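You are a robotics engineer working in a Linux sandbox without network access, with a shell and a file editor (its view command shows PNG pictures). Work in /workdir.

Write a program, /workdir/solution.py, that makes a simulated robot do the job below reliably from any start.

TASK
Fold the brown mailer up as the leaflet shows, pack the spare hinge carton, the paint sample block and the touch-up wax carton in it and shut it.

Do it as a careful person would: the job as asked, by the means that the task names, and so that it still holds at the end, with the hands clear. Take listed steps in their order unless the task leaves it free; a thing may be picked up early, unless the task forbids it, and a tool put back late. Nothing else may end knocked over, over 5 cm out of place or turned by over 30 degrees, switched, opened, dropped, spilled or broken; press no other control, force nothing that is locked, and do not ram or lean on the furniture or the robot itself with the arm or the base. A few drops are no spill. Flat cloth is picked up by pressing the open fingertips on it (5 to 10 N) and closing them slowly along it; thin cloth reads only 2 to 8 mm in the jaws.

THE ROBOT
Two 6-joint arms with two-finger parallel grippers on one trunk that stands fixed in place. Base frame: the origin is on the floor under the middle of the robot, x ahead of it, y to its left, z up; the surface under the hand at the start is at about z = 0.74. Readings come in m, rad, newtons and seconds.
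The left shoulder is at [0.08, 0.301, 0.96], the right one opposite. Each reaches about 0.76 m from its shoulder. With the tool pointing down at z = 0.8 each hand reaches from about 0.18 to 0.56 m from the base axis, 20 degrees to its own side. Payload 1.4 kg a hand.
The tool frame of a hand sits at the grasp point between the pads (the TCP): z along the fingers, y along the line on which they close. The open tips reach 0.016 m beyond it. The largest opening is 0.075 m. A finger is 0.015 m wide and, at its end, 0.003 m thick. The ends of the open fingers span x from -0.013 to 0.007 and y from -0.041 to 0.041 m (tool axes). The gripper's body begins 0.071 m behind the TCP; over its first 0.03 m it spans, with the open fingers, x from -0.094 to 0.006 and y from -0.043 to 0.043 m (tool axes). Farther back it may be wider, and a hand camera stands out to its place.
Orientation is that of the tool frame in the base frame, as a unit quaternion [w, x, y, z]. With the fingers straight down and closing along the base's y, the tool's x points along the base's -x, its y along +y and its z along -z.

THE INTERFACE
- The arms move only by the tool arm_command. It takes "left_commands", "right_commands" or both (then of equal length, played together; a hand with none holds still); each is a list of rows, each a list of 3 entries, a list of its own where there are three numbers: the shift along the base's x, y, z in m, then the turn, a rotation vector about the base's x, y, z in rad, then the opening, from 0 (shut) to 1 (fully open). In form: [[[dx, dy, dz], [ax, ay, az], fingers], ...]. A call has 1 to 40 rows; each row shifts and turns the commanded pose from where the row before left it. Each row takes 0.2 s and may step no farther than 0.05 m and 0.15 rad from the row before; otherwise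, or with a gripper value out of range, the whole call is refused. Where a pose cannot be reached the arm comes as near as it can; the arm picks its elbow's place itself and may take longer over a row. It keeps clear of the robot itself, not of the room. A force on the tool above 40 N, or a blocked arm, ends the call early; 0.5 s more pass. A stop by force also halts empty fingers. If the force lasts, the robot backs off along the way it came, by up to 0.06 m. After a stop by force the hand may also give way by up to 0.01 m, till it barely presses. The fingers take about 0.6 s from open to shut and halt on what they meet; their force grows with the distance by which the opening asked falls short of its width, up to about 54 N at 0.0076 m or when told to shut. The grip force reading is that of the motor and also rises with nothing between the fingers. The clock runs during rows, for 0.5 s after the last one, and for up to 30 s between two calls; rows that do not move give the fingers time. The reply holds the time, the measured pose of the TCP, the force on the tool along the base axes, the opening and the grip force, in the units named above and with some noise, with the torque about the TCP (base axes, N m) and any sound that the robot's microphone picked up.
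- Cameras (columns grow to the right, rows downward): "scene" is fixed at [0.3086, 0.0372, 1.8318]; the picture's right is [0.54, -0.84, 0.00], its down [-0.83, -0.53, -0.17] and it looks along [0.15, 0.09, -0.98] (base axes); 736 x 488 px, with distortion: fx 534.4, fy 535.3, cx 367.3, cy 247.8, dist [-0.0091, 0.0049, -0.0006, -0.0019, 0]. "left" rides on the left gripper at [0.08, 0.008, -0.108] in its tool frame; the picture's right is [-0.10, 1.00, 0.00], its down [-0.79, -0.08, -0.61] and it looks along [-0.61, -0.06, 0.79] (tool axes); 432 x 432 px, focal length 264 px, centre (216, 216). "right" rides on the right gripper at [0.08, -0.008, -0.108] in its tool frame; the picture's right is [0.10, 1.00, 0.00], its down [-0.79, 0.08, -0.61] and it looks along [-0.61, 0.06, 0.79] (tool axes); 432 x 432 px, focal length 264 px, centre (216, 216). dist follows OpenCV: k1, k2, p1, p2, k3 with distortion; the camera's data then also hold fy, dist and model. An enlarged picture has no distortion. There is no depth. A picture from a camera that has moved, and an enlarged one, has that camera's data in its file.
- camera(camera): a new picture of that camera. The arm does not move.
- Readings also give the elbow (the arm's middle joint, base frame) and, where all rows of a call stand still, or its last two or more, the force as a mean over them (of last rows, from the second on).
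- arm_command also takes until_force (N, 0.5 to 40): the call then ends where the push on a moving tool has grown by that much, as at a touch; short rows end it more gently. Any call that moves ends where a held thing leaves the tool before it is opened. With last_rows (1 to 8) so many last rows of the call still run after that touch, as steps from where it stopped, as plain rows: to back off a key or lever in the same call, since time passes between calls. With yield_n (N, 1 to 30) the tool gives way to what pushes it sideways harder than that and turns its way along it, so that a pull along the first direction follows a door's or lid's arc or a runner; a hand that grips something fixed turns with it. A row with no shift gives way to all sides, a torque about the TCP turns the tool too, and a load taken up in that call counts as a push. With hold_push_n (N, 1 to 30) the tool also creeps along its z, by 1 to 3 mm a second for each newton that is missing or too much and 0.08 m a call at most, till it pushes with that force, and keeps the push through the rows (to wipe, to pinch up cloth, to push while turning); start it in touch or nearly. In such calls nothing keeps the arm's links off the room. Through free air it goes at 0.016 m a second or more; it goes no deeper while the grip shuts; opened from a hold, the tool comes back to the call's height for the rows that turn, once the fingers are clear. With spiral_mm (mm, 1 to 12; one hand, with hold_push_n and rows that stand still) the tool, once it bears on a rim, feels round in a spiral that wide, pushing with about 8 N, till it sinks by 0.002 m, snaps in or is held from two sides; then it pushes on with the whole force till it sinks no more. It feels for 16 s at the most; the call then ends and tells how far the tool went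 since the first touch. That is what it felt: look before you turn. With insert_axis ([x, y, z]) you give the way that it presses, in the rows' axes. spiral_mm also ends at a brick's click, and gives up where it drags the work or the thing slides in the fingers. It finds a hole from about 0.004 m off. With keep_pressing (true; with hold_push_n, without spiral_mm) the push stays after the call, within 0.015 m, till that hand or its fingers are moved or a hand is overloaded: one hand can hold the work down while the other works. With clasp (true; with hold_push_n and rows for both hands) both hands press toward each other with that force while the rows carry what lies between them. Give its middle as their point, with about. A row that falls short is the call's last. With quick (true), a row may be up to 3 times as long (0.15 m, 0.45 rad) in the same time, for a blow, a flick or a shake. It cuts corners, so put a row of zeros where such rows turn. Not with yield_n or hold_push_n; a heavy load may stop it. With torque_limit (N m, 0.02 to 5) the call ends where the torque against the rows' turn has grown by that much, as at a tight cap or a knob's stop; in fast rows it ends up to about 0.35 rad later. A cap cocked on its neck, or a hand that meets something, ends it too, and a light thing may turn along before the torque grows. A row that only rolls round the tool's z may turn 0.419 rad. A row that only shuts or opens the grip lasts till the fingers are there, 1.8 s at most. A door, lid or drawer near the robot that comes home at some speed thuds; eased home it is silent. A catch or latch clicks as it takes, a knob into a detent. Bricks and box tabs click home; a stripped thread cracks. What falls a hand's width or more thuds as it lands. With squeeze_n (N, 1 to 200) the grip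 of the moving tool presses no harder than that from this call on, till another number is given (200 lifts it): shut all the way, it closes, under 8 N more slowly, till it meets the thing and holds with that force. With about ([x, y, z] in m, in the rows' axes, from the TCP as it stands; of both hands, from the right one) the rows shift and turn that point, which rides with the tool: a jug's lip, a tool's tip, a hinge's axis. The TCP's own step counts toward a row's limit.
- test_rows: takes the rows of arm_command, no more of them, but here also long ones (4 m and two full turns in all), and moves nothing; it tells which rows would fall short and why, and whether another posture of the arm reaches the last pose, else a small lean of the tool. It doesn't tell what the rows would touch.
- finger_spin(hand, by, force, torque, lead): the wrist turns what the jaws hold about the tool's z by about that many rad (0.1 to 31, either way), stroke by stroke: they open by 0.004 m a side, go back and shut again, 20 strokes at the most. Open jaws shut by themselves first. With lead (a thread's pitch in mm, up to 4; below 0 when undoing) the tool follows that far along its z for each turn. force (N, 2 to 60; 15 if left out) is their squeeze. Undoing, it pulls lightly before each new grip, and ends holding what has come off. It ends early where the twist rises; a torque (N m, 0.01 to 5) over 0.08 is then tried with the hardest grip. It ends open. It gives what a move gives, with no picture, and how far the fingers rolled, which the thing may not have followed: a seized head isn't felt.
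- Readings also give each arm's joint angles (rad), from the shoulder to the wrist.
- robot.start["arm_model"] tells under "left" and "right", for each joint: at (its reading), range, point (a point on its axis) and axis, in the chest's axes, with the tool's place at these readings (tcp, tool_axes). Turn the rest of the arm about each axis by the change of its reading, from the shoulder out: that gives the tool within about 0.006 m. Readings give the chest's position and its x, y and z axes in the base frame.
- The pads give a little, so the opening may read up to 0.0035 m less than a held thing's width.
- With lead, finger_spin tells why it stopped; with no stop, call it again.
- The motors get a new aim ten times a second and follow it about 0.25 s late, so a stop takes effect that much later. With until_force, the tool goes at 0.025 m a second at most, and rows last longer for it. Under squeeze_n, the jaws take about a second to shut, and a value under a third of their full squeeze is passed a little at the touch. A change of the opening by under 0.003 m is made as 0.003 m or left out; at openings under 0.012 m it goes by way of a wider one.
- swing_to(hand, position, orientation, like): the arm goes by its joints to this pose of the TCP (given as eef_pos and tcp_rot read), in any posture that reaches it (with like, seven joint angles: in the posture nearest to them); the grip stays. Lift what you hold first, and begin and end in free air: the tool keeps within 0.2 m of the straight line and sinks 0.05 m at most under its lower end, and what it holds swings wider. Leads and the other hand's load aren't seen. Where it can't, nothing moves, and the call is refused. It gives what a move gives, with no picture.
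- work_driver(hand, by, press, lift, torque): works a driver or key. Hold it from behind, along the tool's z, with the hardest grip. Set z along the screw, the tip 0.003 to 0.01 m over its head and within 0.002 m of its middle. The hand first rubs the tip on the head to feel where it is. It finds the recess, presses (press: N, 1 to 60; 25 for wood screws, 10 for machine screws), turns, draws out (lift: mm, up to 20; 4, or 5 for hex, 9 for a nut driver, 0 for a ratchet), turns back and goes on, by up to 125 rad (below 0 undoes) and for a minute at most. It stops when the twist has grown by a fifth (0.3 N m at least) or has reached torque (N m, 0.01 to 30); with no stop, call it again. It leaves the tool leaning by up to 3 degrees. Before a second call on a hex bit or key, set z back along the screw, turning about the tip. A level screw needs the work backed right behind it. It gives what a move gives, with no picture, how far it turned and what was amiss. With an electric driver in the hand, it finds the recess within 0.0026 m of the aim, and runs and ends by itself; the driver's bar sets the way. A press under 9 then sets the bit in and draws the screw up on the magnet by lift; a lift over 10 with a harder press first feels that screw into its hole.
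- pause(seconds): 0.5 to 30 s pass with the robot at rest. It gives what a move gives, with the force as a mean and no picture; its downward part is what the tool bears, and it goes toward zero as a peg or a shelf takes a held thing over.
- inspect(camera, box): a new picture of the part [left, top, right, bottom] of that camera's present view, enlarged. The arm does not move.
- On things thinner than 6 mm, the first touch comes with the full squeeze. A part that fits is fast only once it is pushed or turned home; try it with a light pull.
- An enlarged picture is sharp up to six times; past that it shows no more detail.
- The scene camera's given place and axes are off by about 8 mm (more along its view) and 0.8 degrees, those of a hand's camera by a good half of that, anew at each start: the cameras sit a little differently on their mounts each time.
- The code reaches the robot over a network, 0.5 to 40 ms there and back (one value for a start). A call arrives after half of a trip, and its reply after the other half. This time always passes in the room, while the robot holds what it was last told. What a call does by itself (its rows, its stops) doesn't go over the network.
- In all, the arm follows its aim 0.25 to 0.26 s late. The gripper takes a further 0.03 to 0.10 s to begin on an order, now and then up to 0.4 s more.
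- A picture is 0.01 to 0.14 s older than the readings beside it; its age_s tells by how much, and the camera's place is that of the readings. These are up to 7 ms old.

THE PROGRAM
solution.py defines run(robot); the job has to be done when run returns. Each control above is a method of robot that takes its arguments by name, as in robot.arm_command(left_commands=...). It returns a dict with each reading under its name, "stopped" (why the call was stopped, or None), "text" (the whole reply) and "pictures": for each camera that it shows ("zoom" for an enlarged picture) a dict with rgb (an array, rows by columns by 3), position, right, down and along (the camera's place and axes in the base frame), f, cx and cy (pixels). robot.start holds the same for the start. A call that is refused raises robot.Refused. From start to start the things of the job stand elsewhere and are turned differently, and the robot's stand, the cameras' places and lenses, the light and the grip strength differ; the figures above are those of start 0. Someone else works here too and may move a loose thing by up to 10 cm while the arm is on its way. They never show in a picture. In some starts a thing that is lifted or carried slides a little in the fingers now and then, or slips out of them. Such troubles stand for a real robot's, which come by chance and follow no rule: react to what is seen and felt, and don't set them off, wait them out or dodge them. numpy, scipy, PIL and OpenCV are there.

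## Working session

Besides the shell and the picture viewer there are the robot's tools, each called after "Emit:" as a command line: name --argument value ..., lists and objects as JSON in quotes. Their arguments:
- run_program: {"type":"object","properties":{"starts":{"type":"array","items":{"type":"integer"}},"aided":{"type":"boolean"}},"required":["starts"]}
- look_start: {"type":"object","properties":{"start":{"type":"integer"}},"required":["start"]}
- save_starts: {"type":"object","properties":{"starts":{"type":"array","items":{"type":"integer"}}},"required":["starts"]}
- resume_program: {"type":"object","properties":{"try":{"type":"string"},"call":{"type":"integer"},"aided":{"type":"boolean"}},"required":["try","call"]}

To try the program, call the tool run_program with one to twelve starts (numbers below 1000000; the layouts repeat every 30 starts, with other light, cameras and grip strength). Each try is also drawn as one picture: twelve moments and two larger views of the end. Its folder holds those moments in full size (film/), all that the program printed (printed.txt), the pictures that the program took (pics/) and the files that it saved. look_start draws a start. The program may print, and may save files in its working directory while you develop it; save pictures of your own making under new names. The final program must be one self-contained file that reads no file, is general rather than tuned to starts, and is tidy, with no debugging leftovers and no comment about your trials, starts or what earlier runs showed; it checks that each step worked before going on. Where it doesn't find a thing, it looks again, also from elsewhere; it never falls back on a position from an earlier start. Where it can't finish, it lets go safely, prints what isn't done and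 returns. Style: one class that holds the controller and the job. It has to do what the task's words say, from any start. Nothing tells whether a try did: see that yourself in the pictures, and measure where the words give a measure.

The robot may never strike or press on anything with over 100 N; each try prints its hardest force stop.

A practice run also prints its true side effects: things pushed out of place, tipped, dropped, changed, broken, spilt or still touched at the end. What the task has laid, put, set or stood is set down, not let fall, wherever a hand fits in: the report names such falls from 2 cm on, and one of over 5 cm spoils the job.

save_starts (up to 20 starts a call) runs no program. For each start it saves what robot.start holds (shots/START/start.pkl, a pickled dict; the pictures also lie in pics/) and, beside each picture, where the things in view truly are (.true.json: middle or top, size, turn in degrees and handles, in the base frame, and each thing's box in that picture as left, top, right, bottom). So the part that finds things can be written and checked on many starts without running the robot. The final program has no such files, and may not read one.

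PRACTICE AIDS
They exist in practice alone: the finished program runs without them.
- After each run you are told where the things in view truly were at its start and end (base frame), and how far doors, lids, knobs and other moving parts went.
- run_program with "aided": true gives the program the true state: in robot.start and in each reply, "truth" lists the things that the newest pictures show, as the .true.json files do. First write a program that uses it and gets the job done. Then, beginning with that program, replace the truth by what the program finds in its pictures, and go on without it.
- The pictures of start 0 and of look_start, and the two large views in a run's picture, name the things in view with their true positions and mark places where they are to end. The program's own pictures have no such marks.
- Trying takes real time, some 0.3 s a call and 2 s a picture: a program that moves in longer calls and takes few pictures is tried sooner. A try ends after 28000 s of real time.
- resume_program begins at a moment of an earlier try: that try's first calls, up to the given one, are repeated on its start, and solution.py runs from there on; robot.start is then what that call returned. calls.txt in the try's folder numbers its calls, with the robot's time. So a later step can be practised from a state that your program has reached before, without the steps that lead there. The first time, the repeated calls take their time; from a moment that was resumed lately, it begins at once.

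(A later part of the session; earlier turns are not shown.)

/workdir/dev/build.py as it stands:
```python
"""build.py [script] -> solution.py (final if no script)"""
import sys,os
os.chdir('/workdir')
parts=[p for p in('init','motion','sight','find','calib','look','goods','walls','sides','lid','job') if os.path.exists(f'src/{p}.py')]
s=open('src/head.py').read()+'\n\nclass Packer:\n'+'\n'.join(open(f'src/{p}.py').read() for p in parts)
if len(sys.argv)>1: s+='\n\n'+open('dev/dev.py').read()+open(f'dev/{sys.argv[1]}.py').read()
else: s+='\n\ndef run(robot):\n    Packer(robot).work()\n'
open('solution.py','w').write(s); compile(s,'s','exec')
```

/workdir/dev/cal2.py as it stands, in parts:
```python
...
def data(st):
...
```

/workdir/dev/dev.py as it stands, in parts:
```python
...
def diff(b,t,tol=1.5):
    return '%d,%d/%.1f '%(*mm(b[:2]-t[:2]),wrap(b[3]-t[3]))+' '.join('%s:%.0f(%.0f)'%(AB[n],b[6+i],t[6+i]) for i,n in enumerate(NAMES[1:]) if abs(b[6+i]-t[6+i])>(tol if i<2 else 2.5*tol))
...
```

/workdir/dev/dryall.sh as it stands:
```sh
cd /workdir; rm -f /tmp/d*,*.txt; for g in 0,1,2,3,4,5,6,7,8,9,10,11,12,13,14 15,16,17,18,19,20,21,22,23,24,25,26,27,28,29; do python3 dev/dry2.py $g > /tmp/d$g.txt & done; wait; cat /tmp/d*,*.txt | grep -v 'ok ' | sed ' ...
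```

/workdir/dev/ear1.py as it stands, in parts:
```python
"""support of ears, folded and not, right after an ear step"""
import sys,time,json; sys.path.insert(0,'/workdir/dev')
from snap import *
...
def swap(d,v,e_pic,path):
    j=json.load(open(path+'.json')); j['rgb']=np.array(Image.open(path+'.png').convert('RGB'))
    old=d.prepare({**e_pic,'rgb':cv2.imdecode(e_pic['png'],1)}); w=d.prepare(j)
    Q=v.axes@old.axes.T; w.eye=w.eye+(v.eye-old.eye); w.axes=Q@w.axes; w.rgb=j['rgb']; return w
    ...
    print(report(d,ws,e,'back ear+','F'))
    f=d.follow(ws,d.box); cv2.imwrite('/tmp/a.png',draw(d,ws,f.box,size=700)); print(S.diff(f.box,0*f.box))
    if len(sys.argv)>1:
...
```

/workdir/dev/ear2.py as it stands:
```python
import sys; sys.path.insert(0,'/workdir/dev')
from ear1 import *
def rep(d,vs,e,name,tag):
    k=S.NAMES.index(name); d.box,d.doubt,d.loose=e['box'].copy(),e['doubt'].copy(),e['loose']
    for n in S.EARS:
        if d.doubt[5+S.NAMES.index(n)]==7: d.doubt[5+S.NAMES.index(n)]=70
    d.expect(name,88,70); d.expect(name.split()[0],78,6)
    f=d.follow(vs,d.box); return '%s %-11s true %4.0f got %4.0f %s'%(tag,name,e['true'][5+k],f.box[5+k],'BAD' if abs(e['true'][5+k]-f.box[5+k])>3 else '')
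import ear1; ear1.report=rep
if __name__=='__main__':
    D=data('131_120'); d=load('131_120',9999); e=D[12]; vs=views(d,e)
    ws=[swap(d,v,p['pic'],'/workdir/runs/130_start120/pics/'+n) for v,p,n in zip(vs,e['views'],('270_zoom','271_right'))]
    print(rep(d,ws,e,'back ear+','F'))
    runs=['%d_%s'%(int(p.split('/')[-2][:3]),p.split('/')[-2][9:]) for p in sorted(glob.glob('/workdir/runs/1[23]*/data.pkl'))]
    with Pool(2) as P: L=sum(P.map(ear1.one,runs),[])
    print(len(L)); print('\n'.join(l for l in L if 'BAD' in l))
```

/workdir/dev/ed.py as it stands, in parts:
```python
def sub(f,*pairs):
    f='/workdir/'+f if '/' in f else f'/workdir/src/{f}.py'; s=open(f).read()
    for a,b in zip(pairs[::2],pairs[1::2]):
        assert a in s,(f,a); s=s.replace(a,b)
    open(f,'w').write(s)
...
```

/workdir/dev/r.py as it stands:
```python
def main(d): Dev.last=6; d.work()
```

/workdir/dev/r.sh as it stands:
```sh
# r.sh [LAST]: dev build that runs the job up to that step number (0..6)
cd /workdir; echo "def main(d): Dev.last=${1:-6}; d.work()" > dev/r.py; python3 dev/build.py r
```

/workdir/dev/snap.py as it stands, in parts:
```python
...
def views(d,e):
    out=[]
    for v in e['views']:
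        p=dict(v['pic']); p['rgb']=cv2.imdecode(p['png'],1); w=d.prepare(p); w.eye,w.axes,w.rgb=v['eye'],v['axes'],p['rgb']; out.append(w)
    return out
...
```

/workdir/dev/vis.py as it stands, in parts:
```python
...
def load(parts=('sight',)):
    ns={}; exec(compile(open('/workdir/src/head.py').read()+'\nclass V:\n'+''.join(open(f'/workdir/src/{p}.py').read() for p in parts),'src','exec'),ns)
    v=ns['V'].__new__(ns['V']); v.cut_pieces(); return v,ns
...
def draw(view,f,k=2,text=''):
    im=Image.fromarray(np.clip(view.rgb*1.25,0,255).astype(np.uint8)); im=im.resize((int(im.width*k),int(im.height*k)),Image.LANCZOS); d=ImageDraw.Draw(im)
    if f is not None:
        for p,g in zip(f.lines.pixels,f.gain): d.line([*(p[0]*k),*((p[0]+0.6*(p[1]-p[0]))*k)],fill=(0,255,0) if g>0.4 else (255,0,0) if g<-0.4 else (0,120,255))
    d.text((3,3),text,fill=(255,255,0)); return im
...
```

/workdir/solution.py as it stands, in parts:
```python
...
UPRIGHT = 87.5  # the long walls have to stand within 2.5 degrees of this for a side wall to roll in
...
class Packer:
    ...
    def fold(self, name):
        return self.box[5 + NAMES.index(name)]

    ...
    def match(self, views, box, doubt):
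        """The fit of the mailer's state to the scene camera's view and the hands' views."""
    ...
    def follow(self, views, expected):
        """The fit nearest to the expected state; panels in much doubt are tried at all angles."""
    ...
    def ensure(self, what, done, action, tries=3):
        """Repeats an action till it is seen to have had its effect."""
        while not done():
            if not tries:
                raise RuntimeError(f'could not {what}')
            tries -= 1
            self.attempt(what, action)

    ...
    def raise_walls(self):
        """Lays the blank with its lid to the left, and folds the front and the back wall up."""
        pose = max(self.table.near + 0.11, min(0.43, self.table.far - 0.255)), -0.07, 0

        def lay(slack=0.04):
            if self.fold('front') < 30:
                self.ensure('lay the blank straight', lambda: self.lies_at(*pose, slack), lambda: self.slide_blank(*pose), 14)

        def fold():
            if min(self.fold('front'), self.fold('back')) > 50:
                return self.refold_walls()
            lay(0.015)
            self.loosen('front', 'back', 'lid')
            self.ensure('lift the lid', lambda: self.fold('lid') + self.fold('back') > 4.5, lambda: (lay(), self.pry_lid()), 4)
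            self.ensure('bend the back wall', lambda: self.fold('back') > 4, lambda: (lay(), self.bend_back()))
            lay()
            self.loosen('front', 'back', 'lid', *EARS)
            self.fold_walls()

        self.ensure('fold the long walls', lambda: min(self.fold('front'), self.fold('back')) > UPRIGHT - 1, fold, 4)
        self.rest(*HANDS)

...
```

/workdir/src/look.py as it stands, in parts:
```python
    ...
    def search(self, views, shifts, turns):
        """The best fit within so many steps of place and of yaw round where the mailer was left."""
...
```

```bash
cd /workdir && cat > dev/bw1.py <<'EOF'
import sys; sys.path.insert(0,'/workdir/dev')
from ear1 import *
D=data('131_131'); d=load('131_131',9999); e=D[9]; vs=views(d,e)
ws=[swap(d,v,p['pic'],'/workdir/runs/130_start131/pics/'+n) for v,p,n in zip(vs,e['views'],('221_zoom','222_left','223_right'))]
d.box,d.doubt,d.loose=e['box'].copy(),e['doubt'].copy(),e['loose']
print(d.box,d.doubt)
for st in [(91,0),(15,70),(15,90),(30,60),(30,80),(45,50),(5,80)]:
    b=d.box.copy(); b[7:9]=st; f=d.match(ws,b,np.maximum(d.doubt,np.r_[.002,.002,0,.7,np.zeros(len(b)-4)]).clip(0,15)); print(st,round(f.score),S.diff(f.box,0*f.box))
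f=d.follow(ws,d.box); cv2.imwrite('/tmp/a.png',draw(d,ws,f.box,size=520)); print(f.score,S.diff(f.box,0*f.box))
EOF
sh dev/r.sh; python3 dev/bw1.py; cp keep/sol129.py solution.py
```

```text
[  0.389  -0.071   0.     -0.226   0.      0.     91.     91.      0.      0.    -25.    -25.      0.      0.      0.      0.    -25.    -25.      0.      0.      0.      0.   ] [ 0.008  0.008  0.     3.     0.     0.     6.     6.     4.     0.    15.    15.     0.     0.     0.     0.    15.    15.     0.     0.     0.     0.   ]
(91, 0) 40 390,-63/1.4 FW:97(0) BW:87(0) FE-:-41(-0) FE+:-40(-0) BE+:-22(-0)
(15, 70) 74 390,-64/1.3 FW:97(0) BW:20(0) L:71(0) FE-:-40(-0) FE+:-41(-0) BE+:-4(-0)
(15, 90) 104 391,-64/1.4 FW:97(0) BW:18(0) L:95(0) FE-:-40(-0) FE+:-41(-0)
(30, 60) 70 390,-63/1.3 FW:97(0) BW:22(0) L:69(0) FE-:-41(-0) FE+:-41(-0) BE+:-41(-0)
(30, 80) 84 391,-63/1.4 FW:97(0) BW:19(0) L:93(0) FE-:-41(-0) FE+:-41(-0) BE+:-38(-0)
(45, 50) 50 390,-63/1.3 FW:97(0) BW:26(0) L:65(0) FE-:-42(-0) FE+:-41(-0) BE+:-29(-0)
(5, 80) 76 390,-64/1.4 FW:97(0) BW:10(0) L:82(0) FE-:-40(-0) BE-:-10(-0) FE+:-40(-0)
108.12758342190936 391,-64/1.4 FW:97(0) BW:17(0) L:95(0) FE-:-41(-0) FE+:-41(-0)
```

View /tmp/a.png

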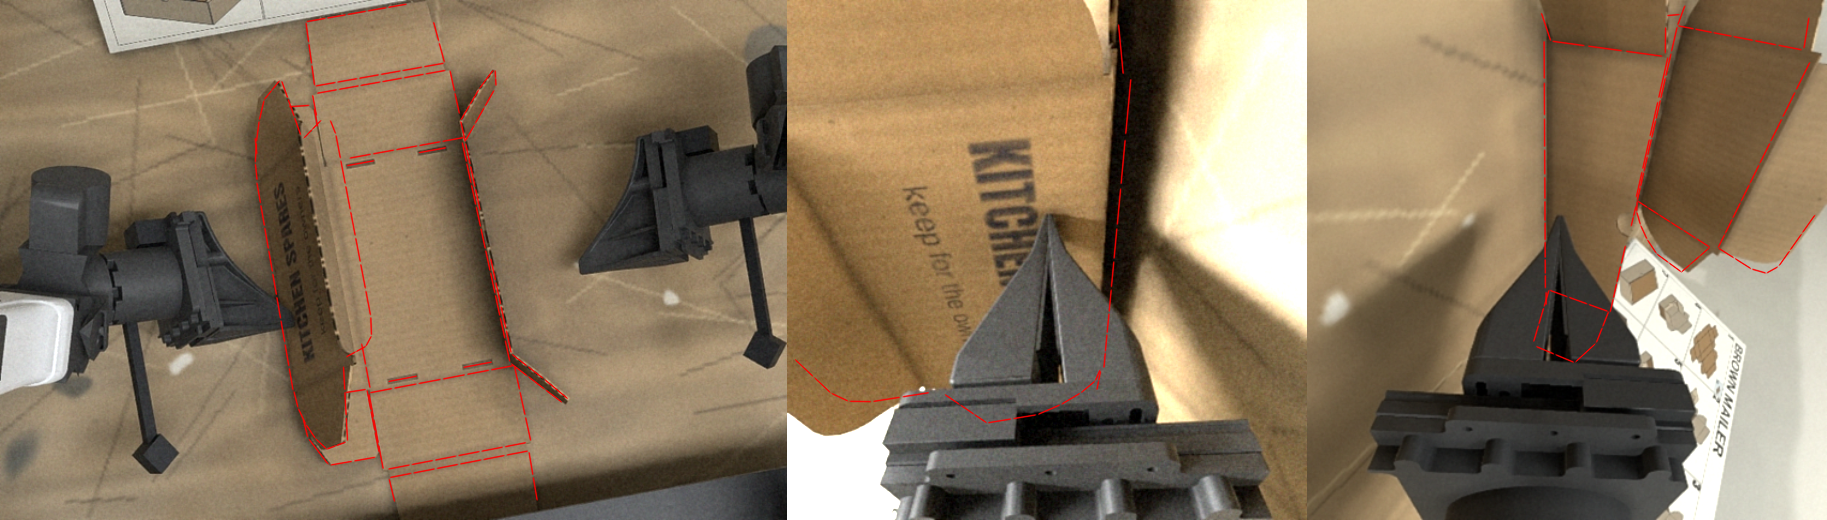

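```bash
cd /workdir && cat > /tmp/e.py <<'EOF'
import sys; sys.path.insert(0,'dev')
from ed import *
sub('job',"""        self.ensure('fold the long walls', lambda: min(self.fold('front'), self.fold('back')) > UPRIGHT - 1, fold, 4)
""","""        def folded():
            if self.fold('lid') > 50 > self.fold('back'):
                raise RuntimeError('the lid has folded in place of the back wall')
            return min(self.fold('front'), self.fold('back')) > UPRIGHT - 1

        self.ensure('fold the long walls', folded, fold, 4)
""")
EOF
python3 /tmp/e.py; cat > dev/ws1.py <<'EOF'
import sys; sys.path.insert(0,'/workdir/dev')
from ear1 import *
def go(job):
    run,i,pic,shift=job
    D=data(run); d=load(run,9999); e=D[i]; vs=views(d,e)
    w=swap(d,vs[0],e['views'][0]['pic'],pic) if pic else vs[0]
    d.box,d.doubt,d.loose=e['got'].copy(),e['doubt'].copy(),e['loose']; d.box[:4]+=shift; d.view=lambda *a:w
    t=time.time(); f=d.search([],7,3); return run,i,pic and pic[-20:],round(f.score),round(time.time()-t),S.diff(f.box,0*f.box)[:70]
jobs=[('131_120',21,'/workdir/runs/130_start120/pics/516_zoom',0),('131_120',15,None,[.2,-.15,0,30]),('131_120',15,None,[.5,0,0,0]),('131_131',15,None,[0,.5,0,0])]
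with Pool(2) as P:
    for r in P.map(go,jobs): print(r)
EOF
sh dev/r.sh; python3 dev/ws1.py; python3 dev/ear2.py; sh dev/dryall.sh;  cp keep/sol129.py solution.py
```

```text
('131_120', 21, 'art120/pics/516_zoom', 50, 89, '297,223/-102.2 FW:89(0) BW:90(0) FE-:90(0) BE-:93(0) O-:50(0) FE+:90(0')
('131_120', 15, None, 137, 74, '403,-5/-90.2 FW:74(0) BW:72(0) FE-:91(0) BE-:94(0) FE+:93(0) BE+:94(0)')
('131_120', 15, None, 9, 22, '816,81/-79.1 FW:66(0) BW:72(0) FE-:91(0) BE-:93(0) FE+:92(0) BE+:94(0)')
('131_131', 15, None, 6, 23, '404,475/-91.7 FW:74(0) BW:76(0) FE-:91(0) BE-:95(0) FE+:94(0) BE+:91(0')
F back ear+   true   94 got  -21 BAD
168

30
```

```bash
cd /workdir && sh dev/r.sh 1
```

```text
(no output)
```

Emit:
run_program --starts '[131,11,41,22,24,16]' --aided true

```text
start 131: the program ran to its end; ended at 384 s after 210 calls; force stops 0; side effects: none; picture: runs/132_start131/film.png
truly, at the start (base frame, m): brown mailer middle [0.336, -0.181, 0.741], turned -28.0 degrees; spare hinge carton middle [0.509, 0.265, 0.75], turned -149.0 degrees; brown mailer inside top [0.337, -0.178, 0.743], turned -28.0 degrees; paint sample block middle [0.324, 0.186, 0.748], turned -30.0 degrees; touch-up wax carton middle [0.433, -0.402, 0.749], turned -137.0 degrees; brown mailer left lid wing middle [0.32, 0.039, 0.741], turned to 0.0 degrees (shut 90.0, open 0.0); brown mailer front wall middle [0.292, -0.264, 0.741], turned to 0.0 degrees (shut 90.0, open 0.0); brown mailer right outer wall middle [0.456, -0.244, 0.741], turned to 0.0 degrees (shut 90.0, open 0.0); brown mailer right front ear middle [0.405, -0.322, 0.741], turned to -0.0 degrees (shut 90.0, open 0.0); brown mailer right wall top middle [0.488, -0.261, 0.741],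 turned to 0.0 degrees (shut 90.0, open 0.0); brown mailer back wall middle [0.379, -0.098, 0.741], turned to -0.0 degrees (shut 90.0, open 0.0); brown mailer tuck flap middle [0.464, 0.063, 0.741], turned to -0.0 degrees (shut 90.0, open 0.0); brown mailer left back ear middle [0.266, -0.04, 0.741], turned to 0.0 degrees (shut 90.0, open 0.0); brown mailer lid middle [0.422, -0.016, 0.741], turned to -0.0 degrees (shut 90.0, open 0.0); brown mailer right back ear middle [0.492, -0.158, 0.741], turned to 0.0 degrees (shut 90.0, open 0.0); brown mailer right inner wall middle [0.519, -0.277, 0.741], turned to 0.0 degrees (shut 90.0, open 0.0)
truly, at the end (base frame, m): brown mailer middle [0.379, -0.089, 0.741], turned -4.0 degrees; spare hinge carton middle [0.494, 0.436, 0.75], turned -162.0 degrees; brown mailer inside top [0.379, -0.085, 0.743], turned -4.0 degrees; paint sample block middle [0.382, 0.441, 0.748], turned 25.0 degrees; touch-up wax carton middle [0.422, -0.453, 0.749], turned 157.0 degrees; brown mailer left front ear middle [0.25, -0.154, 0.773], turned to -24.6 degrees (shut 90.0, open 0.0)
truly, parts that move: brown mailer left lid wing turns from 90 (shut) to 0 (open) degrees: 0 at the start, 0 to 0 on the way, 0 at the end; brown mailer front wall turns from 90 (shut) to 0 (open) degrees: 0 at the start, 0 to 153.3 on the way, 91.4 at the end; brown mailer right outer wall turns from 90 (shut) to 0 (open) degrees: 0 at the start, 0 to 0.1 on the way, 0 at the end; brown mailer right front ear turns from 90 (shut) to 0 (open) degrees: -0 at the start, -24.6 to -0 on the way, -24.6 at the end; brown mailer right wall top turns from 90 (shut) to 0 (open) degrees: 0 at the start, 0 to 0 on the way, -0 at the end; brown mailer back wall turns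 from 90 (shut) to 0 (open) degrees: -0 at the start, -0 to 152.8 on the way, 90.2 at the end; brown mailer tuck flap turns from 90 (shut) to 0 (open) degrees: -0 at the start, -0.1 to 6.2 on the way, -0.1 at the end; brown mailer left back ear turns from 90 (shut) to 0 (open) degrees: 0 at the start, -46.2 to 0 on the way, -22 at the end
The mailer is folded, packed and shut.

start 11: the program ran to its end; ended at 400 s after 215 calls; force stops 0; side effects: none; picture: runs/132_start11/film.png
truly, at the start (base frame, m): brown mailer middle [0.336, -0.181, 0.741], turned -28.0 degrees; spare hinge carton middle [0.509, 0.265, 0.75], turned -149.0 degrees; brown mailer inside top [0.337, -0.178, 0.743], turned -28.0 degrees; paint sample block middle [0.324, 0.186, 0.748], turned -30.0 degrees; touch-up wax carton middle [0.433, -0.402, 0.749], turned -137.0 degrees; brown mailer left lid wing middle [0.32, 0.039, 0.741], turned to 0.0 degrees (shut 90.0, open 0.0); brown mailer left back ear middle [0.266, -0.04, 0.741], turned to 0.0 degrees (shut 90.0, open 0.0); brown mailer front wall middle [0.292, -0.264, 0.741], turned to 0.0 degrees (shut 90.0, open 0.0); brown mailer right front ear middle [0.405, -0.322, 0.741], turned to -0.0 degrees (shut 90.0, open 0.0); brown mailer right outer wall middle [0.456, -0.244, 0.741], turned to 0.0 degrees (shut 90.0, open 0.0); brown mailer back wall middle [0.379, -0.098, 0.741], turned to -0.0 degrees (shut 90.0, open 0.0); brown mailer lid middle [0.422, -0.016, 0.741], turned to -0.0 degrees (shut 90.0, open 0.0); brown mailer left front ear middle [0.18, -0.204, 0.741], turned to -0.0 degrees (shut 90.0, open 0.0); brown mailer left outer wall middle [0.215, -0.118, 0.741], turned to 0.0 degrees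 (shut 90.0, open 0.0); brown mailer left wall top middle [0.184, -0.101, 0.741], turned to 0.0 degrees (shut 90.0, open 0.0); brown mailer left inner wall middle [0.152, -0.085, 0.741], turned to 0.0 degrees (shut 90.0, open 0.0)
truly, at the end (base frame, m): brown mailer middle [0.381, -0.081, 0.741], turned -1.0 degrees; spare hinge carton middle [0.496, 0.437, 0.75], turned -162.0 degrees; brown mailer inside top [0.381, -0.077, 0.743], turned -1.0 degrees; paint sample block middle [0.379, 0.438, 0.748], turned 25.0 degrees; touch-up wax carton middle [0.424, -0.454, 0.749], turned 157.0 degrees
truly, parts that move: brown mailer left lid wing turns from 90 (shut) to 0 (open) degrees: 0 at the start, 0 to 0 on the way, -0 at the end; brown mailer left back ear turns from 90 (shut) to 0 (open) degrees: 0 at the start, -51.5 to 0.1 on the way, -24.3 at the end; brown mailer front wall turns from 90 (shut) to 0 (open) degrees: 0 at the start, 0 to 155.1 on the way, 92.3 at the end; brown mailer right front ear turns from 90 (shut) to 0 (open) degrees: -0 at the start, -54 to -0 on the way, -28 at the end; brown mailer right outer wall turns from 90 (shut) to 0 (open) degrees: 0 at the start, 0 to 0.3 on the way, 0 at the end; brown mailer back wall turns from 90 (shut) to 0 (open) degrees: -0 at the start, -0 to 154.4 on the way, 91.2 at the end; brown mailer lid turns from 90 (shut) to 0 (open) degrees: -0 at the start, -25.1 to 43.3 on the way, -1 at the end; brown mailer left front ear turns from 90 (shut) to 0 (open) degrees: -0 at the start, -54 to -0 on the way, -28 at the end
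The mailer is folded, packed and shut.

start 41: the program ran to its end; ended at 400 s after 211 calls; force stops 0; side effects: none; picture: runs/132_start41/film.png
truly, at the start (base frame, m): brown mailer middle [0.336, -0.181, 0.741], turned -28.0 degrees; spare hinge carton middle [0.509, 0.265, 0.75], turned -149.0 degrees; brown mailer inside top [0.337, -0.178, 0.743], turned -28.0 degrees; paint sample block middle [0.324, 0.186, 0.748], turned -30.0 degrees; touch-up wax carton middle [0.433, -0.402, 0.749], turned -137.0 degrees; brown mailer front wall middle [0.292, -0.264, 0.741], turned to 0.0 degrees (shut 90.0, open 0.0); brown mailer left lid wing middle [0.32, 0.039, 0.741], turned to 0.0 degrees (shut 90.0, open 0.0); brown mailer left back ear middle [0.266, -0.04, 0.741], turned to 0.0 degrees (shut 90.0, open 0.0); brown mailer right front ear middle [0.405, -0.322, 0.741], turned to -0.0 degrees (shut 90.0, open 0.0); brown mailer left front ear middle [0.18, -0.204, 0.741], turned to -0.0 degrees (shut 90.0, open 0.0); brown mailer right outer wall middle [0.456, -0.244, 0.741], turned to 0.0 degrees (shut 90.0, open 0.0); brown mailer left outer wall middle [0.215, -0.118, 0.741], turned to 0.0 degrees (shut 90.0, open 0.0); brown mailer lid middle [0.422, -0.016, 0.741], turned to -0.0 degrees (shut 90.0, open 0.0); brown mailer left wall top middle [0.184, -0.101, 0.741], turned to 0.0 degrees (shut 90.0, open 0.0); brown mailer left inner wall middle [0.152, -0.085, 0.741], turned to 0.0 degrees (shut 90.0, open 0.0); brown mailer back wall middle [0.379, -0.098, 0.741], turned to -0.0 degrees (shut 90.0, open 0.0)
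truly, at the end (base frame, m): brown mailer middle [0.366, -0.085, 0.741], turned -4.0 degrees; spare hinge carton middle [0.496, 0.438, 0.75], turned -162.0 degrees; brown mailer inside top [0.366, -0.081, 0.743], turned -4.0 degrees; paint sample block middle [0.377, 0.441, 0.748], turned 25.0 degrees; touch-up wax carton middle [0.426, -0.455, 0.749], turned 157.0 degrees; brown mailer left front ear middle [0.235, -0.146, 0.773], turned to -20.2 degrees (shut 90.0, open 0.0)
truly, parts that move: brown mailer front wall turns from 90 (shut) to 0 (open) degrees: 0 at the start, 0 to 151.6 on the way, 90.3 at the end; brown mailer left lid wing turns from 90 (shut) to 0 (open) degrees: 0 at the start, -0.7 to 0 on the way, -0.7 at the end; brown mailer left back ear turns from 90 (shut) to 0 (open) degrees: 0 at the start, -58.5 to 0.1 on the way, -28.4 at the end; brown mailer right front ear turns from 90 (shut) to 0 (open) degrees: -0 at the start, -21.3 to -0 on the way, -20.2 at the end; brown mailer left front ear turns from 90 (shut) to 0 (open) degrees: -0 at the start, -40.8 to -0 on the way, -20.2 at the end; brown mailer right outer wall turns from 90 (shut) to 0 (open) degrees: 0 at the start, 0 to 0.1 on the way, 0 at the end; brown mailer left outer wall turns from 90 (shut) to 0 (open) degrees: 0 at the start, 0 to 0.3 on the way, 0 at the end; brown mailer lid turns from 90 (shut) to 0 (open) degrees: -0 at the start, -25.4 to 42.7 on the way, -1.7 at the end
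The mailer is folded, packed and shut.

start 22: the program ran to its end; ended at 470 s after 236 calls; force stops 1, the hardest at 40 N; side effects: none; picture: runs/132_start22/film.png
truly, at the start (base frame, m): brown mailer middle [0.382, -0.098, 0.741], turned -137.0 degrees; spare hinge carton middle [0.495, 0.198, 0.75], turned -37.0 degrees; brown mailer inside top [0.385, -0.101, 0.743], turned -137.0 degrees; paint sample block middle [0.326, 0.18, 0.748], turned -84.0 degrees; touch-up wax carton middle [0.396, -0.482, 0.749], turned -120.0 degrees; brown mailer right back ear middle [0.352, -0.252, 0.741], turned to 0.0 degrees (shut 90.0, open 0.0); brown mailer right outer wall middle [0.283, -0.19, 0.741], turned to 0.0 degrees (shut 90.0, open 0.0); brown mailer right wall top middle [0.256, -0.214, 0.741], turned to 0.0 degrees (shut 90.0, open 0.0); brown mailer right inner wall middle [0.23, -0.238, 0.741], turned to 0.0 degrees (shut 90.0, open 0.0); brown mailer back wall middle [0.446, -0.167, 0.741], turned to -0.0 degrees (shut 90.0, open 0.0); brown mailer right lid wing middle [0.424, -0.314, 0.741], turned to 0.0 degrees (shut 90.0, open 0.0); brown mailer right front ear middle [0.226, -0.116, 0.741], turned to -0.0 degrees (shut 90.0, open 0.0); brown mailer lid middle [0.509, -0.234, 0.741], turned to -0.0 degrees (shut 90.0, open 0.0); brown mailer front wall middle [0.319, -0.029, 0.741], turned to 0.0 degrees (shut 90.0, open 0.0); brown mailer left front ear middle [0.413, 0.057, 0.741], turned to -0.0 degrees (shut 90.0, open 0.0); brown mailer left back ear middle [0.539, -0.079, 0.741], turned to 0.0 degrees (shut 90.0, open 0.0)
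truly, at the end (base frame, m): brown mailer middle [0.439, -0.05, 0.741], turned -1.0 degrees; spare hinge carton middle [0.476, 0.46, 0.75], turned 21.0 degrees; brown mailer inside top [0.44, -0.046, 0.743], turned -1.0 degrees; paint sample block middle [0.355, 0.453, 0.748], turned 27.0 degrees; touch-up wax carton middle [0.396, -0.482, 0.749], turned -120.0 degrees
truly, parts that move: brown mailer right back ear turns from 90 (shut) to 0 (open) degrees: 0 at the start, -57.8 to 0 on the way, -30.3 at the end; brown mailer right outer wall turns from 90 (shut) to 0 (open) degrees: 0 at the start, 0 to 0.1 on the way, 0 at the end; brown mailer right wall top turns from 90 (shut) to 0 (open) degrees: 0 at the start, 0 to 0 on the way, -0 at the end; brown mailer right inner wall turns from 90 (shut) to 0 (open) degrees: 0 at the start, 0 to 0 on the way, 0 at the end; brown mailer back wall turns from 90 (shut) to 0 (open) degrees: -0 at the start, -0 to 155.8 on the way, 93.4 at the end; brown mailer right lid wing turns from 90 (shut) to 0 (open) degrees: 0 at the start, -1.4 to 0 on the way, -1.4 at the end; brown mailer right front ear turns from 90 (shut) to 0 (open) degrees: -0 at the start, -40.2 to -0 on the way, -20.2 at the end; brown mailer lid turns from 90 (shut) to 0 (open) degrees: -0 at the start, -22.4 to 33.3 on the way, -1.5 at the end
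Trying to lay the blank straight: stopped in row 16 (left hand): the force on the tool passed its limit at 40 N (the readings are from after the stop); the commanded pose is now the measured one
The mailer is folded, packed and shut.

start 24: the program ran to its end; ended at 675 s after 327 calls; force stops 1, the hardest at 40 N; side effects: none; picture: runs/132_start24/film.png
truly, at the start (base frame, m): brown mailer middle [0.389, -0.137, 0.741], turned -168.0 degrees; spare hinge carton middle [0.477, 0.121, 0.75], turned -101.0 degrees; brown mailer inside top [0.39, -0.141, 0.743], turned -168.0 degrees; paint sample block middle [0.228, 0.178, 0.748], turned -112.0 degrees; touch-up wax carton middle [0.264, -0.502, 0.749], turned -165.0 degrees; brown mailer right back ear middle [0.285, -0.255, 0.741], turned to 0.0 degrees (shut 90.0, open 0.0); brown mailer right lid wing middle [0.316, -0.345, 0.741], turned to 0.0 degrees (shut 90.0, open 0.0); brown mailer right outer wall middle [0.256, -0.167, 0.741], turned to 0.0 degrees (shut 90.0, open 0.0); brown mailer back wall middle [0.409, -0.229, 0.741], turned to -0.0 degrees (shut 90.0, open 0.0); brown mailer right wall top middle [0.221, -0.174, 0.741], turned to 0.0 degrees (shut 90.0, open 0.0); brown mailer right inner wall middle [0.187, -0.182, 0.741], turned to 0.0 degrees (shut 90.0, open 0.0); brown mailer lid middle [0.429, -0.32, 0.741], turned to -0.0 degrees (shut 90.0, open 0.0); brown mailer right front ear middle [0.245, -0.074, 0.741], turned to -0.0 degrees (shut 90.0, open 0.0); brown mailer front wall middle [0.369, -0.046, 0.741], turned to 0.0 degrees (shut 90.0, open 0.0); brown mailer tuck flap middle [0.448, -0.406, 0.741], turned to -0.0 degrees (shut 90.0, open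 0.0); brown mailer left back ear middle [0.533, -0.201, 0.741], turned to 0.0 degrees (shut 90.0, open 0.0)
truly, at the end (base frame, m): brown mailer middle [0.412, -0.073, 0.741], turned 0.0 degrees; spare hinge carton middle [0.473, 0.448, 0.75], turned 20.0 degrees; brown mailer inside top [0.412, -0.069, 0.743], turned 0.0 degrees; paint sample block middle [0.373, 0.448, 0.748], turned -154.0 degrees; touch-up wax carton middle [0.387, -0.448, 0.749], turned 145.0 degrees
truly, parts that move: brown mailer right back ear turns from 90 (shut) to 0 (open) degrees: 0 at the start, -44.7 to 0.1 on the way, -21.3 at the end; brown mailer right lid wing turns from 90 (shut) to 0 (open) degrees: 0 at the start, -1.3 to 0 on the way, -1.3 at the end; brown mailer right outer wall turns from 90 (shut) to 0 (open) degrees: 0 at the start, 0 to 0.1 on the way, 0 at the end; brown mailer back wall turns from 90 (shut) to 0 (open) degrees: -0 at the start, -0 to 152.2 on the way, 90.1 at the end; brown mailer right wall top turns from 90 (shut) to 0 (open) degrees: 0 at the start, 0 to 0.2 on the way, 0.2 at the end; brown mailer right inner wall turns from 90 (shut) to 0 (open) degrees: 0 at the start, 0 to 0 on the way, 0 at the end; brown mailer lid turns from 90 (shut) to 0 (open) degrees: -0 at the start, -18.4 to 40.3 on the way, -0.7 at the end; brown mailer right front ear turns from 90 (shut) to 0 (open) degrees: -0 at the start, -61.6 to -0 on the way, -31.4 at the end
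Trying to set the spare hinge carton aside: stopped in row 24 (left hand): the held thing left the tool; the commanded pose is now the measured one
Trying to lay the blank straight: stopped in row 14 (left hand): the force on the tool passed its limit at 40 N (the readings are from after the stop); the commanded pose is now the measured one
The mailer is folded, packed and shut.

start 16: the program ran to its end; ended at 291 s after 159 calls; force stops 0; side effects: none; picture: runs/132_start16/film.png
truly, at the start (base frame, m): brown mailer middle [0.429, -0.071, 0.741], turned 0.0 degrees; spare hinge carton middle [0.408, 0.501, 0.75], turned -63.0 degrees; brown mailer inside top [0.429, -0.067, 0.743], turned 0.0 degrees; paint sample block middle [0.252, 0.528, 0.748], turned -93.0 degrees; touch-up wax carton middle [0.399, -0.301, 0.749], turned 15.0 degrees; brown mailer left wall top middle [0.257, -0.071, 0.741], turned to 0.0 degrees (shut 90.0, open 0.0); brown mailer left outer wall middle [0.293, -0.071, 0.741], turned to 0.0 degrees (shut 90.0, open 0.0); brown mailer left inner wall middle [0.222, -0.071, 0.741], turned to 0.0 degrees (shut 90.0, open 0.0); brown mailer left back ear middle [0.301, 0.021, 0.741], turned to 0.0 degrees (shut 90.0, open 0.0); brown mailer left front ear middle [0.302, -0.164, 0.741], turned to -0.0 degrees (shut 90.0, open 0.0); brown mailer back wall middle [0.429, 0.023, 0.741], turned to -0.0 degrees (shut 90.0, open 0.0); brown mailer left lid wing middle [0.312, 0.116, 0.741], turned to 0.0 degrees (shut 90.0, open 0.0); brown mailer front wall middle [0.429, -0.165, 0.741], turned to 0.0 degrees (shut 90.0, open 0.0); brown mailer lid middle [0.429, 0.115, 0.741], turned to -0.0 degrees (shut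 90.0, open 0.0); brown mailer right outer wall middle [0.565, -0.071, 0.741], turned to 0.0 degrees (shut 90.0, open 0.0); brown mailer right back ear middle [0.556, 0.022, 0.741], turned to 0.0 degrees (shut 90.0, open 0.0)
truly, at the end (base frame, m): brown mailer middle [0.431, -0.071, 0.741], turned 0.0 degrees; spare hinge carton middle [0.408, 0.501, 0.75], turned -63.0 degrees; paint sample block middle [0.252, 0.528, 0.748], turned -93.0 degrees; touch-up wax carton middle [0.396, -0.437, 0.749], turned -24.0 degrees
truly, parts that move: brown mailer left wall top turns from 90 (shut) to 0 (open) degrees: 0 at the start, 0 to 0 on the way, 0 at the end; brown mailer left outer wall turns from 90 (shut) to 0 (open) degrees: 0 at the start, 0 to 0.4 on the way, 0 at the end; brown mailer left inner wall turns from 90 (shut) to 0 (open) degrees: 0 at the start, 0 to 0 on the way, 0 at the end; brown mailer left back ear turns from 90 (shut) to 0 (open) degrees: 0 at the start, -40.3 to 0 on the way, -18.8 at the end; brown mailer left front ear turns from 90 (shut) to 0 (open) degrees: -0 at the start, -45.1 to -0 on the way, -22.1 at the end; brown mailer back wall turns from 90 (shut) to 0 (open) degrees: -0 at the start, -0 to 151.3 on the way, 89.2 at the end; brown mailer left lid wing turns from 90 (shut) to 0 (open) degrees: 0 at the start, 0 to 0 on the way, -0 at the end; brown mailer front wall turns from 90 (shut) to 0 (open) degrees: 0 at the start, 0 to 152.7 on the way, 90.8 at the end
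The mailer is folded, packed and shut.
```

```bash
cd /workdir; for s in 131 11 41 22 24 16; do echo == $s; grep "sweep<fold_walls" runs/132_start$s/log.txt | tail -5 | head -4 | cut -c1-170; done; for s in 22 24; do echo == $s; grep -B6 -A8 "STOP.*40 N" runs/132_start$s/log.txt | cut -c1-330; done; grep -l "lay the blank" runs/12[89]*/printed.txt runs/13*/printed.txt
```

```text
== 131
#196    sweep<fold_walls<fold l e[-6 -2  0] F[ 0 -1  0] w0  FW=148 BW=14 L=20 FE-=-28 FE+=-24? @378,-92/-4
#197    sweep<fold_walls<fold l e[6 2 2] F[ 0 -4  0] w0  FW=148 BW=41 L=19 FE-=-28 FE+=-24? @378,-93/-4
#198    sweep<fold_walls<fold l e[ 5 -6  8] F[ 0 -6  2] w0  FW=149 BW=82 L=15 FE-=-29 FE+=-24? @378,-93/-4
#199    sweep<fold_walls<fold l e[  9 -13  14] F[ 0 -6 -3] w0  FW=149 BW=117 L=15 FE-=-29 FE+=-24? @378,-93/-4
== 11
#201    sweep<fold_walls<fold l e[-5 14 19] F[ 0 -1  0] w0  FW=149 L=43 TF=-22 FE-=-28 FE+=-28 @381,-86/-2
#202    sweep<fold_walls<fold l e[ 5  2 -1] F[ 0 -4  0] w0  FW=149 BW=39 L=20 TF=-6 FE-=-30 FE+=-28? @381,-86/-2
#203    sweep<fold_walls<fold l e[ 2 -3  3] F[ 0 -6  2] w0  FW=149 BW=77 L=18 TF=-6 FE-=-32 FE+=-28? @381,-86/-2
#204    sweep<fold_walls<fold l e[  8 -11  10] F[ 0 -6 -3] w0  FW=149 BW=118 L=18 TF=-6 FE-=-32 FE+=-28? @381,-86/-2
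== 41
#197    sweep<fold_walls<fold l e[-2 16 20] F[ 0 -1  0] w0  FW=147 L=43 TF=-18 FE-=-25 FE+=-21? @364,-93/-6
#198    sweep<fold_walls<fold l e[ 4  1 -5] F[ 0 -4  0] w0  FW=148 BW=38 L=18 TF=-3 FE-=-27 FE+=-21? @364,-94/-7
#199    sweep<fold_walls<fold l e[ 3 -6  9] F[ 0 -6  2] w0  FW=148 BW=82 L=17 TF=-3 FE-=-28 FE+=-21? @364,-94/-7
#200    sweep<fold_walls<fold l e[  9 -17  14] F[ 0 -6 -3] w0  FW=148 BW=121 L=17 TF=-3 FE-=-28 FE+=-21? @364,-94/-7
== 22
#222    sweep<fold_walls<fold l e[-7 -3  0] F[ 0 -1  0] w0  FW=146 BW=14 L=20 FE-=-22 FE+=-22 @440,-58/-2
#223    sweep<fold_walls<fold l e[4 1 0] F[ 0 -4  0] w0  FW=146 BW=42 L=17 FE-=-23 FE+=-23 @440,-58/-2
#224    sweep<fold_walls<fold l e[ 2 -6  9] F[ 0 -6  2] w0  FW=147 BW=84 L=15 FE-=-24 FE+=-24 @440,-58/-2
#225    sweep<fold_walls<fold l e[  5 -14  11] F[ 0 -6 -3] w0  FW=147 BW=120 L=15 FE-=-25 FE+=-24? @440,-58/-2
== 24
#313    sweep<fold_walls<fold l e[ 0 15 14] F[ 0 -1  0] w0  FW=147 L=40 TF=-14 FE-=-25 FE+=-21? @412,-76/-1
#314    sweep<fold_walls<fold l e[ 4  1 -1] F[ 0 -4  0] w0  FW=148 BW=39 L=20 FE-=-27 FE+=-21? @412,-76/-1
#315    sweep<fold_walls<fold l e[ 2 -6  8] F[ 0 -6  2] w0  FW=148 BW=78 L=17 FE-=-28 FE+=-21? @412,-76/-1
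#316    sweep<fold_walls<fold l e[  8 -15  14] F[ 0 -6 -3] w0  FW=148 BW=116 L=17 FE-=-28 FE+=-21? @412,-76/-1
== 16
#145    sweep<fold_walls<fold l e[ 1 17 11] F[ 0 -1  0] w0  FW=146 BW=3 L=35 TF=-9 FE-=-21 FE+=-21 @431,-76/-2
#146    sweep<fold_walls<fold l e[6 1 2] F[ 0 -4  0] w0  FW=146 BW=40 L=20 FE-=-24 FE+=-21? @431,-77/-2
#147    sweep<fold_walls<fold l e[ 3 -7 15] F[ 0 -6  2] w0  FW=147 BW=79 L=16 FE-=-25 FE+=-21? @431,-77/-2
#148    sweep<fold_walls<fold l e[  7 -11  12] F[ 0 -6 -3] w0  FW=147 BW=113 L=16 FE-=-25 FE+=-21? @431,-77/-2
== 22
#141    rest<slide_blank<act l e[3 3 0] F[0 0 0] w0 r e[2 0 0] F[0 0 0] w0   @441,-41/-16
#142 LOOK5 s s198 2s -1,0/0.3  |  @441,-41/-16
#143 SNAP lay the blank straight  @441,-41/-16
#143 TRY lay the blank straight
#144    swing<slide_blank<act l e[0 1 0] F[0 0 0] w0   @441,-41/-16
#145    swing<slide_blank<act r e[-4 -1 -2] F[0 0 0] w0   @441,-41/-16
#146 STOP stopped in row 16 (left hand): the force on the tool passed its limit at 40 N (the readings are from after the stop); the commanded pose is  [0.07, 0.555, 0.0, 2.138, 0.321, 1.223, 0.166] [0.195, 0.794, 0.0, 1.689, 0.182, 1.262, 0.099]
#146    slide_blank<act<lay l e[  1   2 -74] F[0 0 0] w0 r e[ 10   0 -73] F[0 0 0] w0   @449,-46/-4
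#146 TROUBLE lay the blank straight stopped in row 16 (left hand): the force on the tool passed its limit at 40 N (the readings are from after the stop); the commanded pose is now the measured one send<move<move<slide_blank<<lambda>
#147    retreat<lay<fold r e[0 4 4] F[0 0 0] w12   @449,-48/-4
#148    retreat<lay<fold r e[ 1 -1  0] F[0 0 0] w12   @449,-48/-4
#149    retreat<lay<fold r e[ 3 -1  2] F[0 0 0] w12   @449,-48/-4
#150    retreat<lay<fold r e[-1 -4 -2] F[0 0 0] w12   @449,-48/-4
#151    retreat<lay<fold l e[8 1 5] F[0 0 0] w12   @449,-48/-4
#152    retreat<lay<fold l e[10  3 -2] F[0 0 0] w12   @449,-48/-4
== 24
#229    rest<slide_blank<act l e[-1 -1  2] F[0 0 0] w0 r e[-1 -2  2] F[0 0 0] w0   @429,-50/-17
#230 LOOK13 s s192 2s 0,0/-0.4  |  @429,-50/-17
#231 SNAP lay the blank straight  @429,-50/-17
#231 TRY lay the blank straight
#232    swing<slide_blank<act l e[ 0  0 -1] F[0 0 0] w0   @429,-50/-17
#233    swing<slide_blank<act r e[-3  1 -4] F[0 0 0] w0   @429,-50/-17
#234 STOP stopped in row 14 (left hand): the force on the tool passed its limit at 40 N (the readings are from after the stop); the commanded pose is  [0.052, 0.668, 0.0, 1.939, 0.501, 1.241, 0.096] [0.185, 0.698, 0.0, 1.864, 0.244, 1.262, 0.159]
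#234    slide_blank<act<lay l e[ 47  24 -80] F[0 0 0] w0 r e[-18   4 -73] F[0 0 0] w0   @420,-53/-14
#234 TROUBLE lay the blank straight stopped in row 14 (left hand): the force on the tool passed its limit at 40 N (the readings are from after the stop); the commanded pose is now the measured one send<move<move<slide_blank<<lambda>
#235    retreat<lay<fold r e[0 2 4] F[0 0 0] w12   @420,-54/-14
#236    retreat<lay<fold r e[-5  0 -1] F[0 0 0] w12   @420,-54/-14
#237    retreat<lay<fold r e[0 0 0] F[0 0 0] w12   @420,-54/-14
#238    retreat<lay<fold r e[-8 -3 -2] F[0 0 0] w12   @420,-54/-14
#239    retreat<lay<fold l e[3 0 3] F[0 0 0] w12   @420,-54/-14
#240    retreat<lay<fold l e[ 6  3 -1] F[0 0 0] w12   @420,-54/-14
runs/132_start22/printed.txt
runs/132_start24/printed.txt
```

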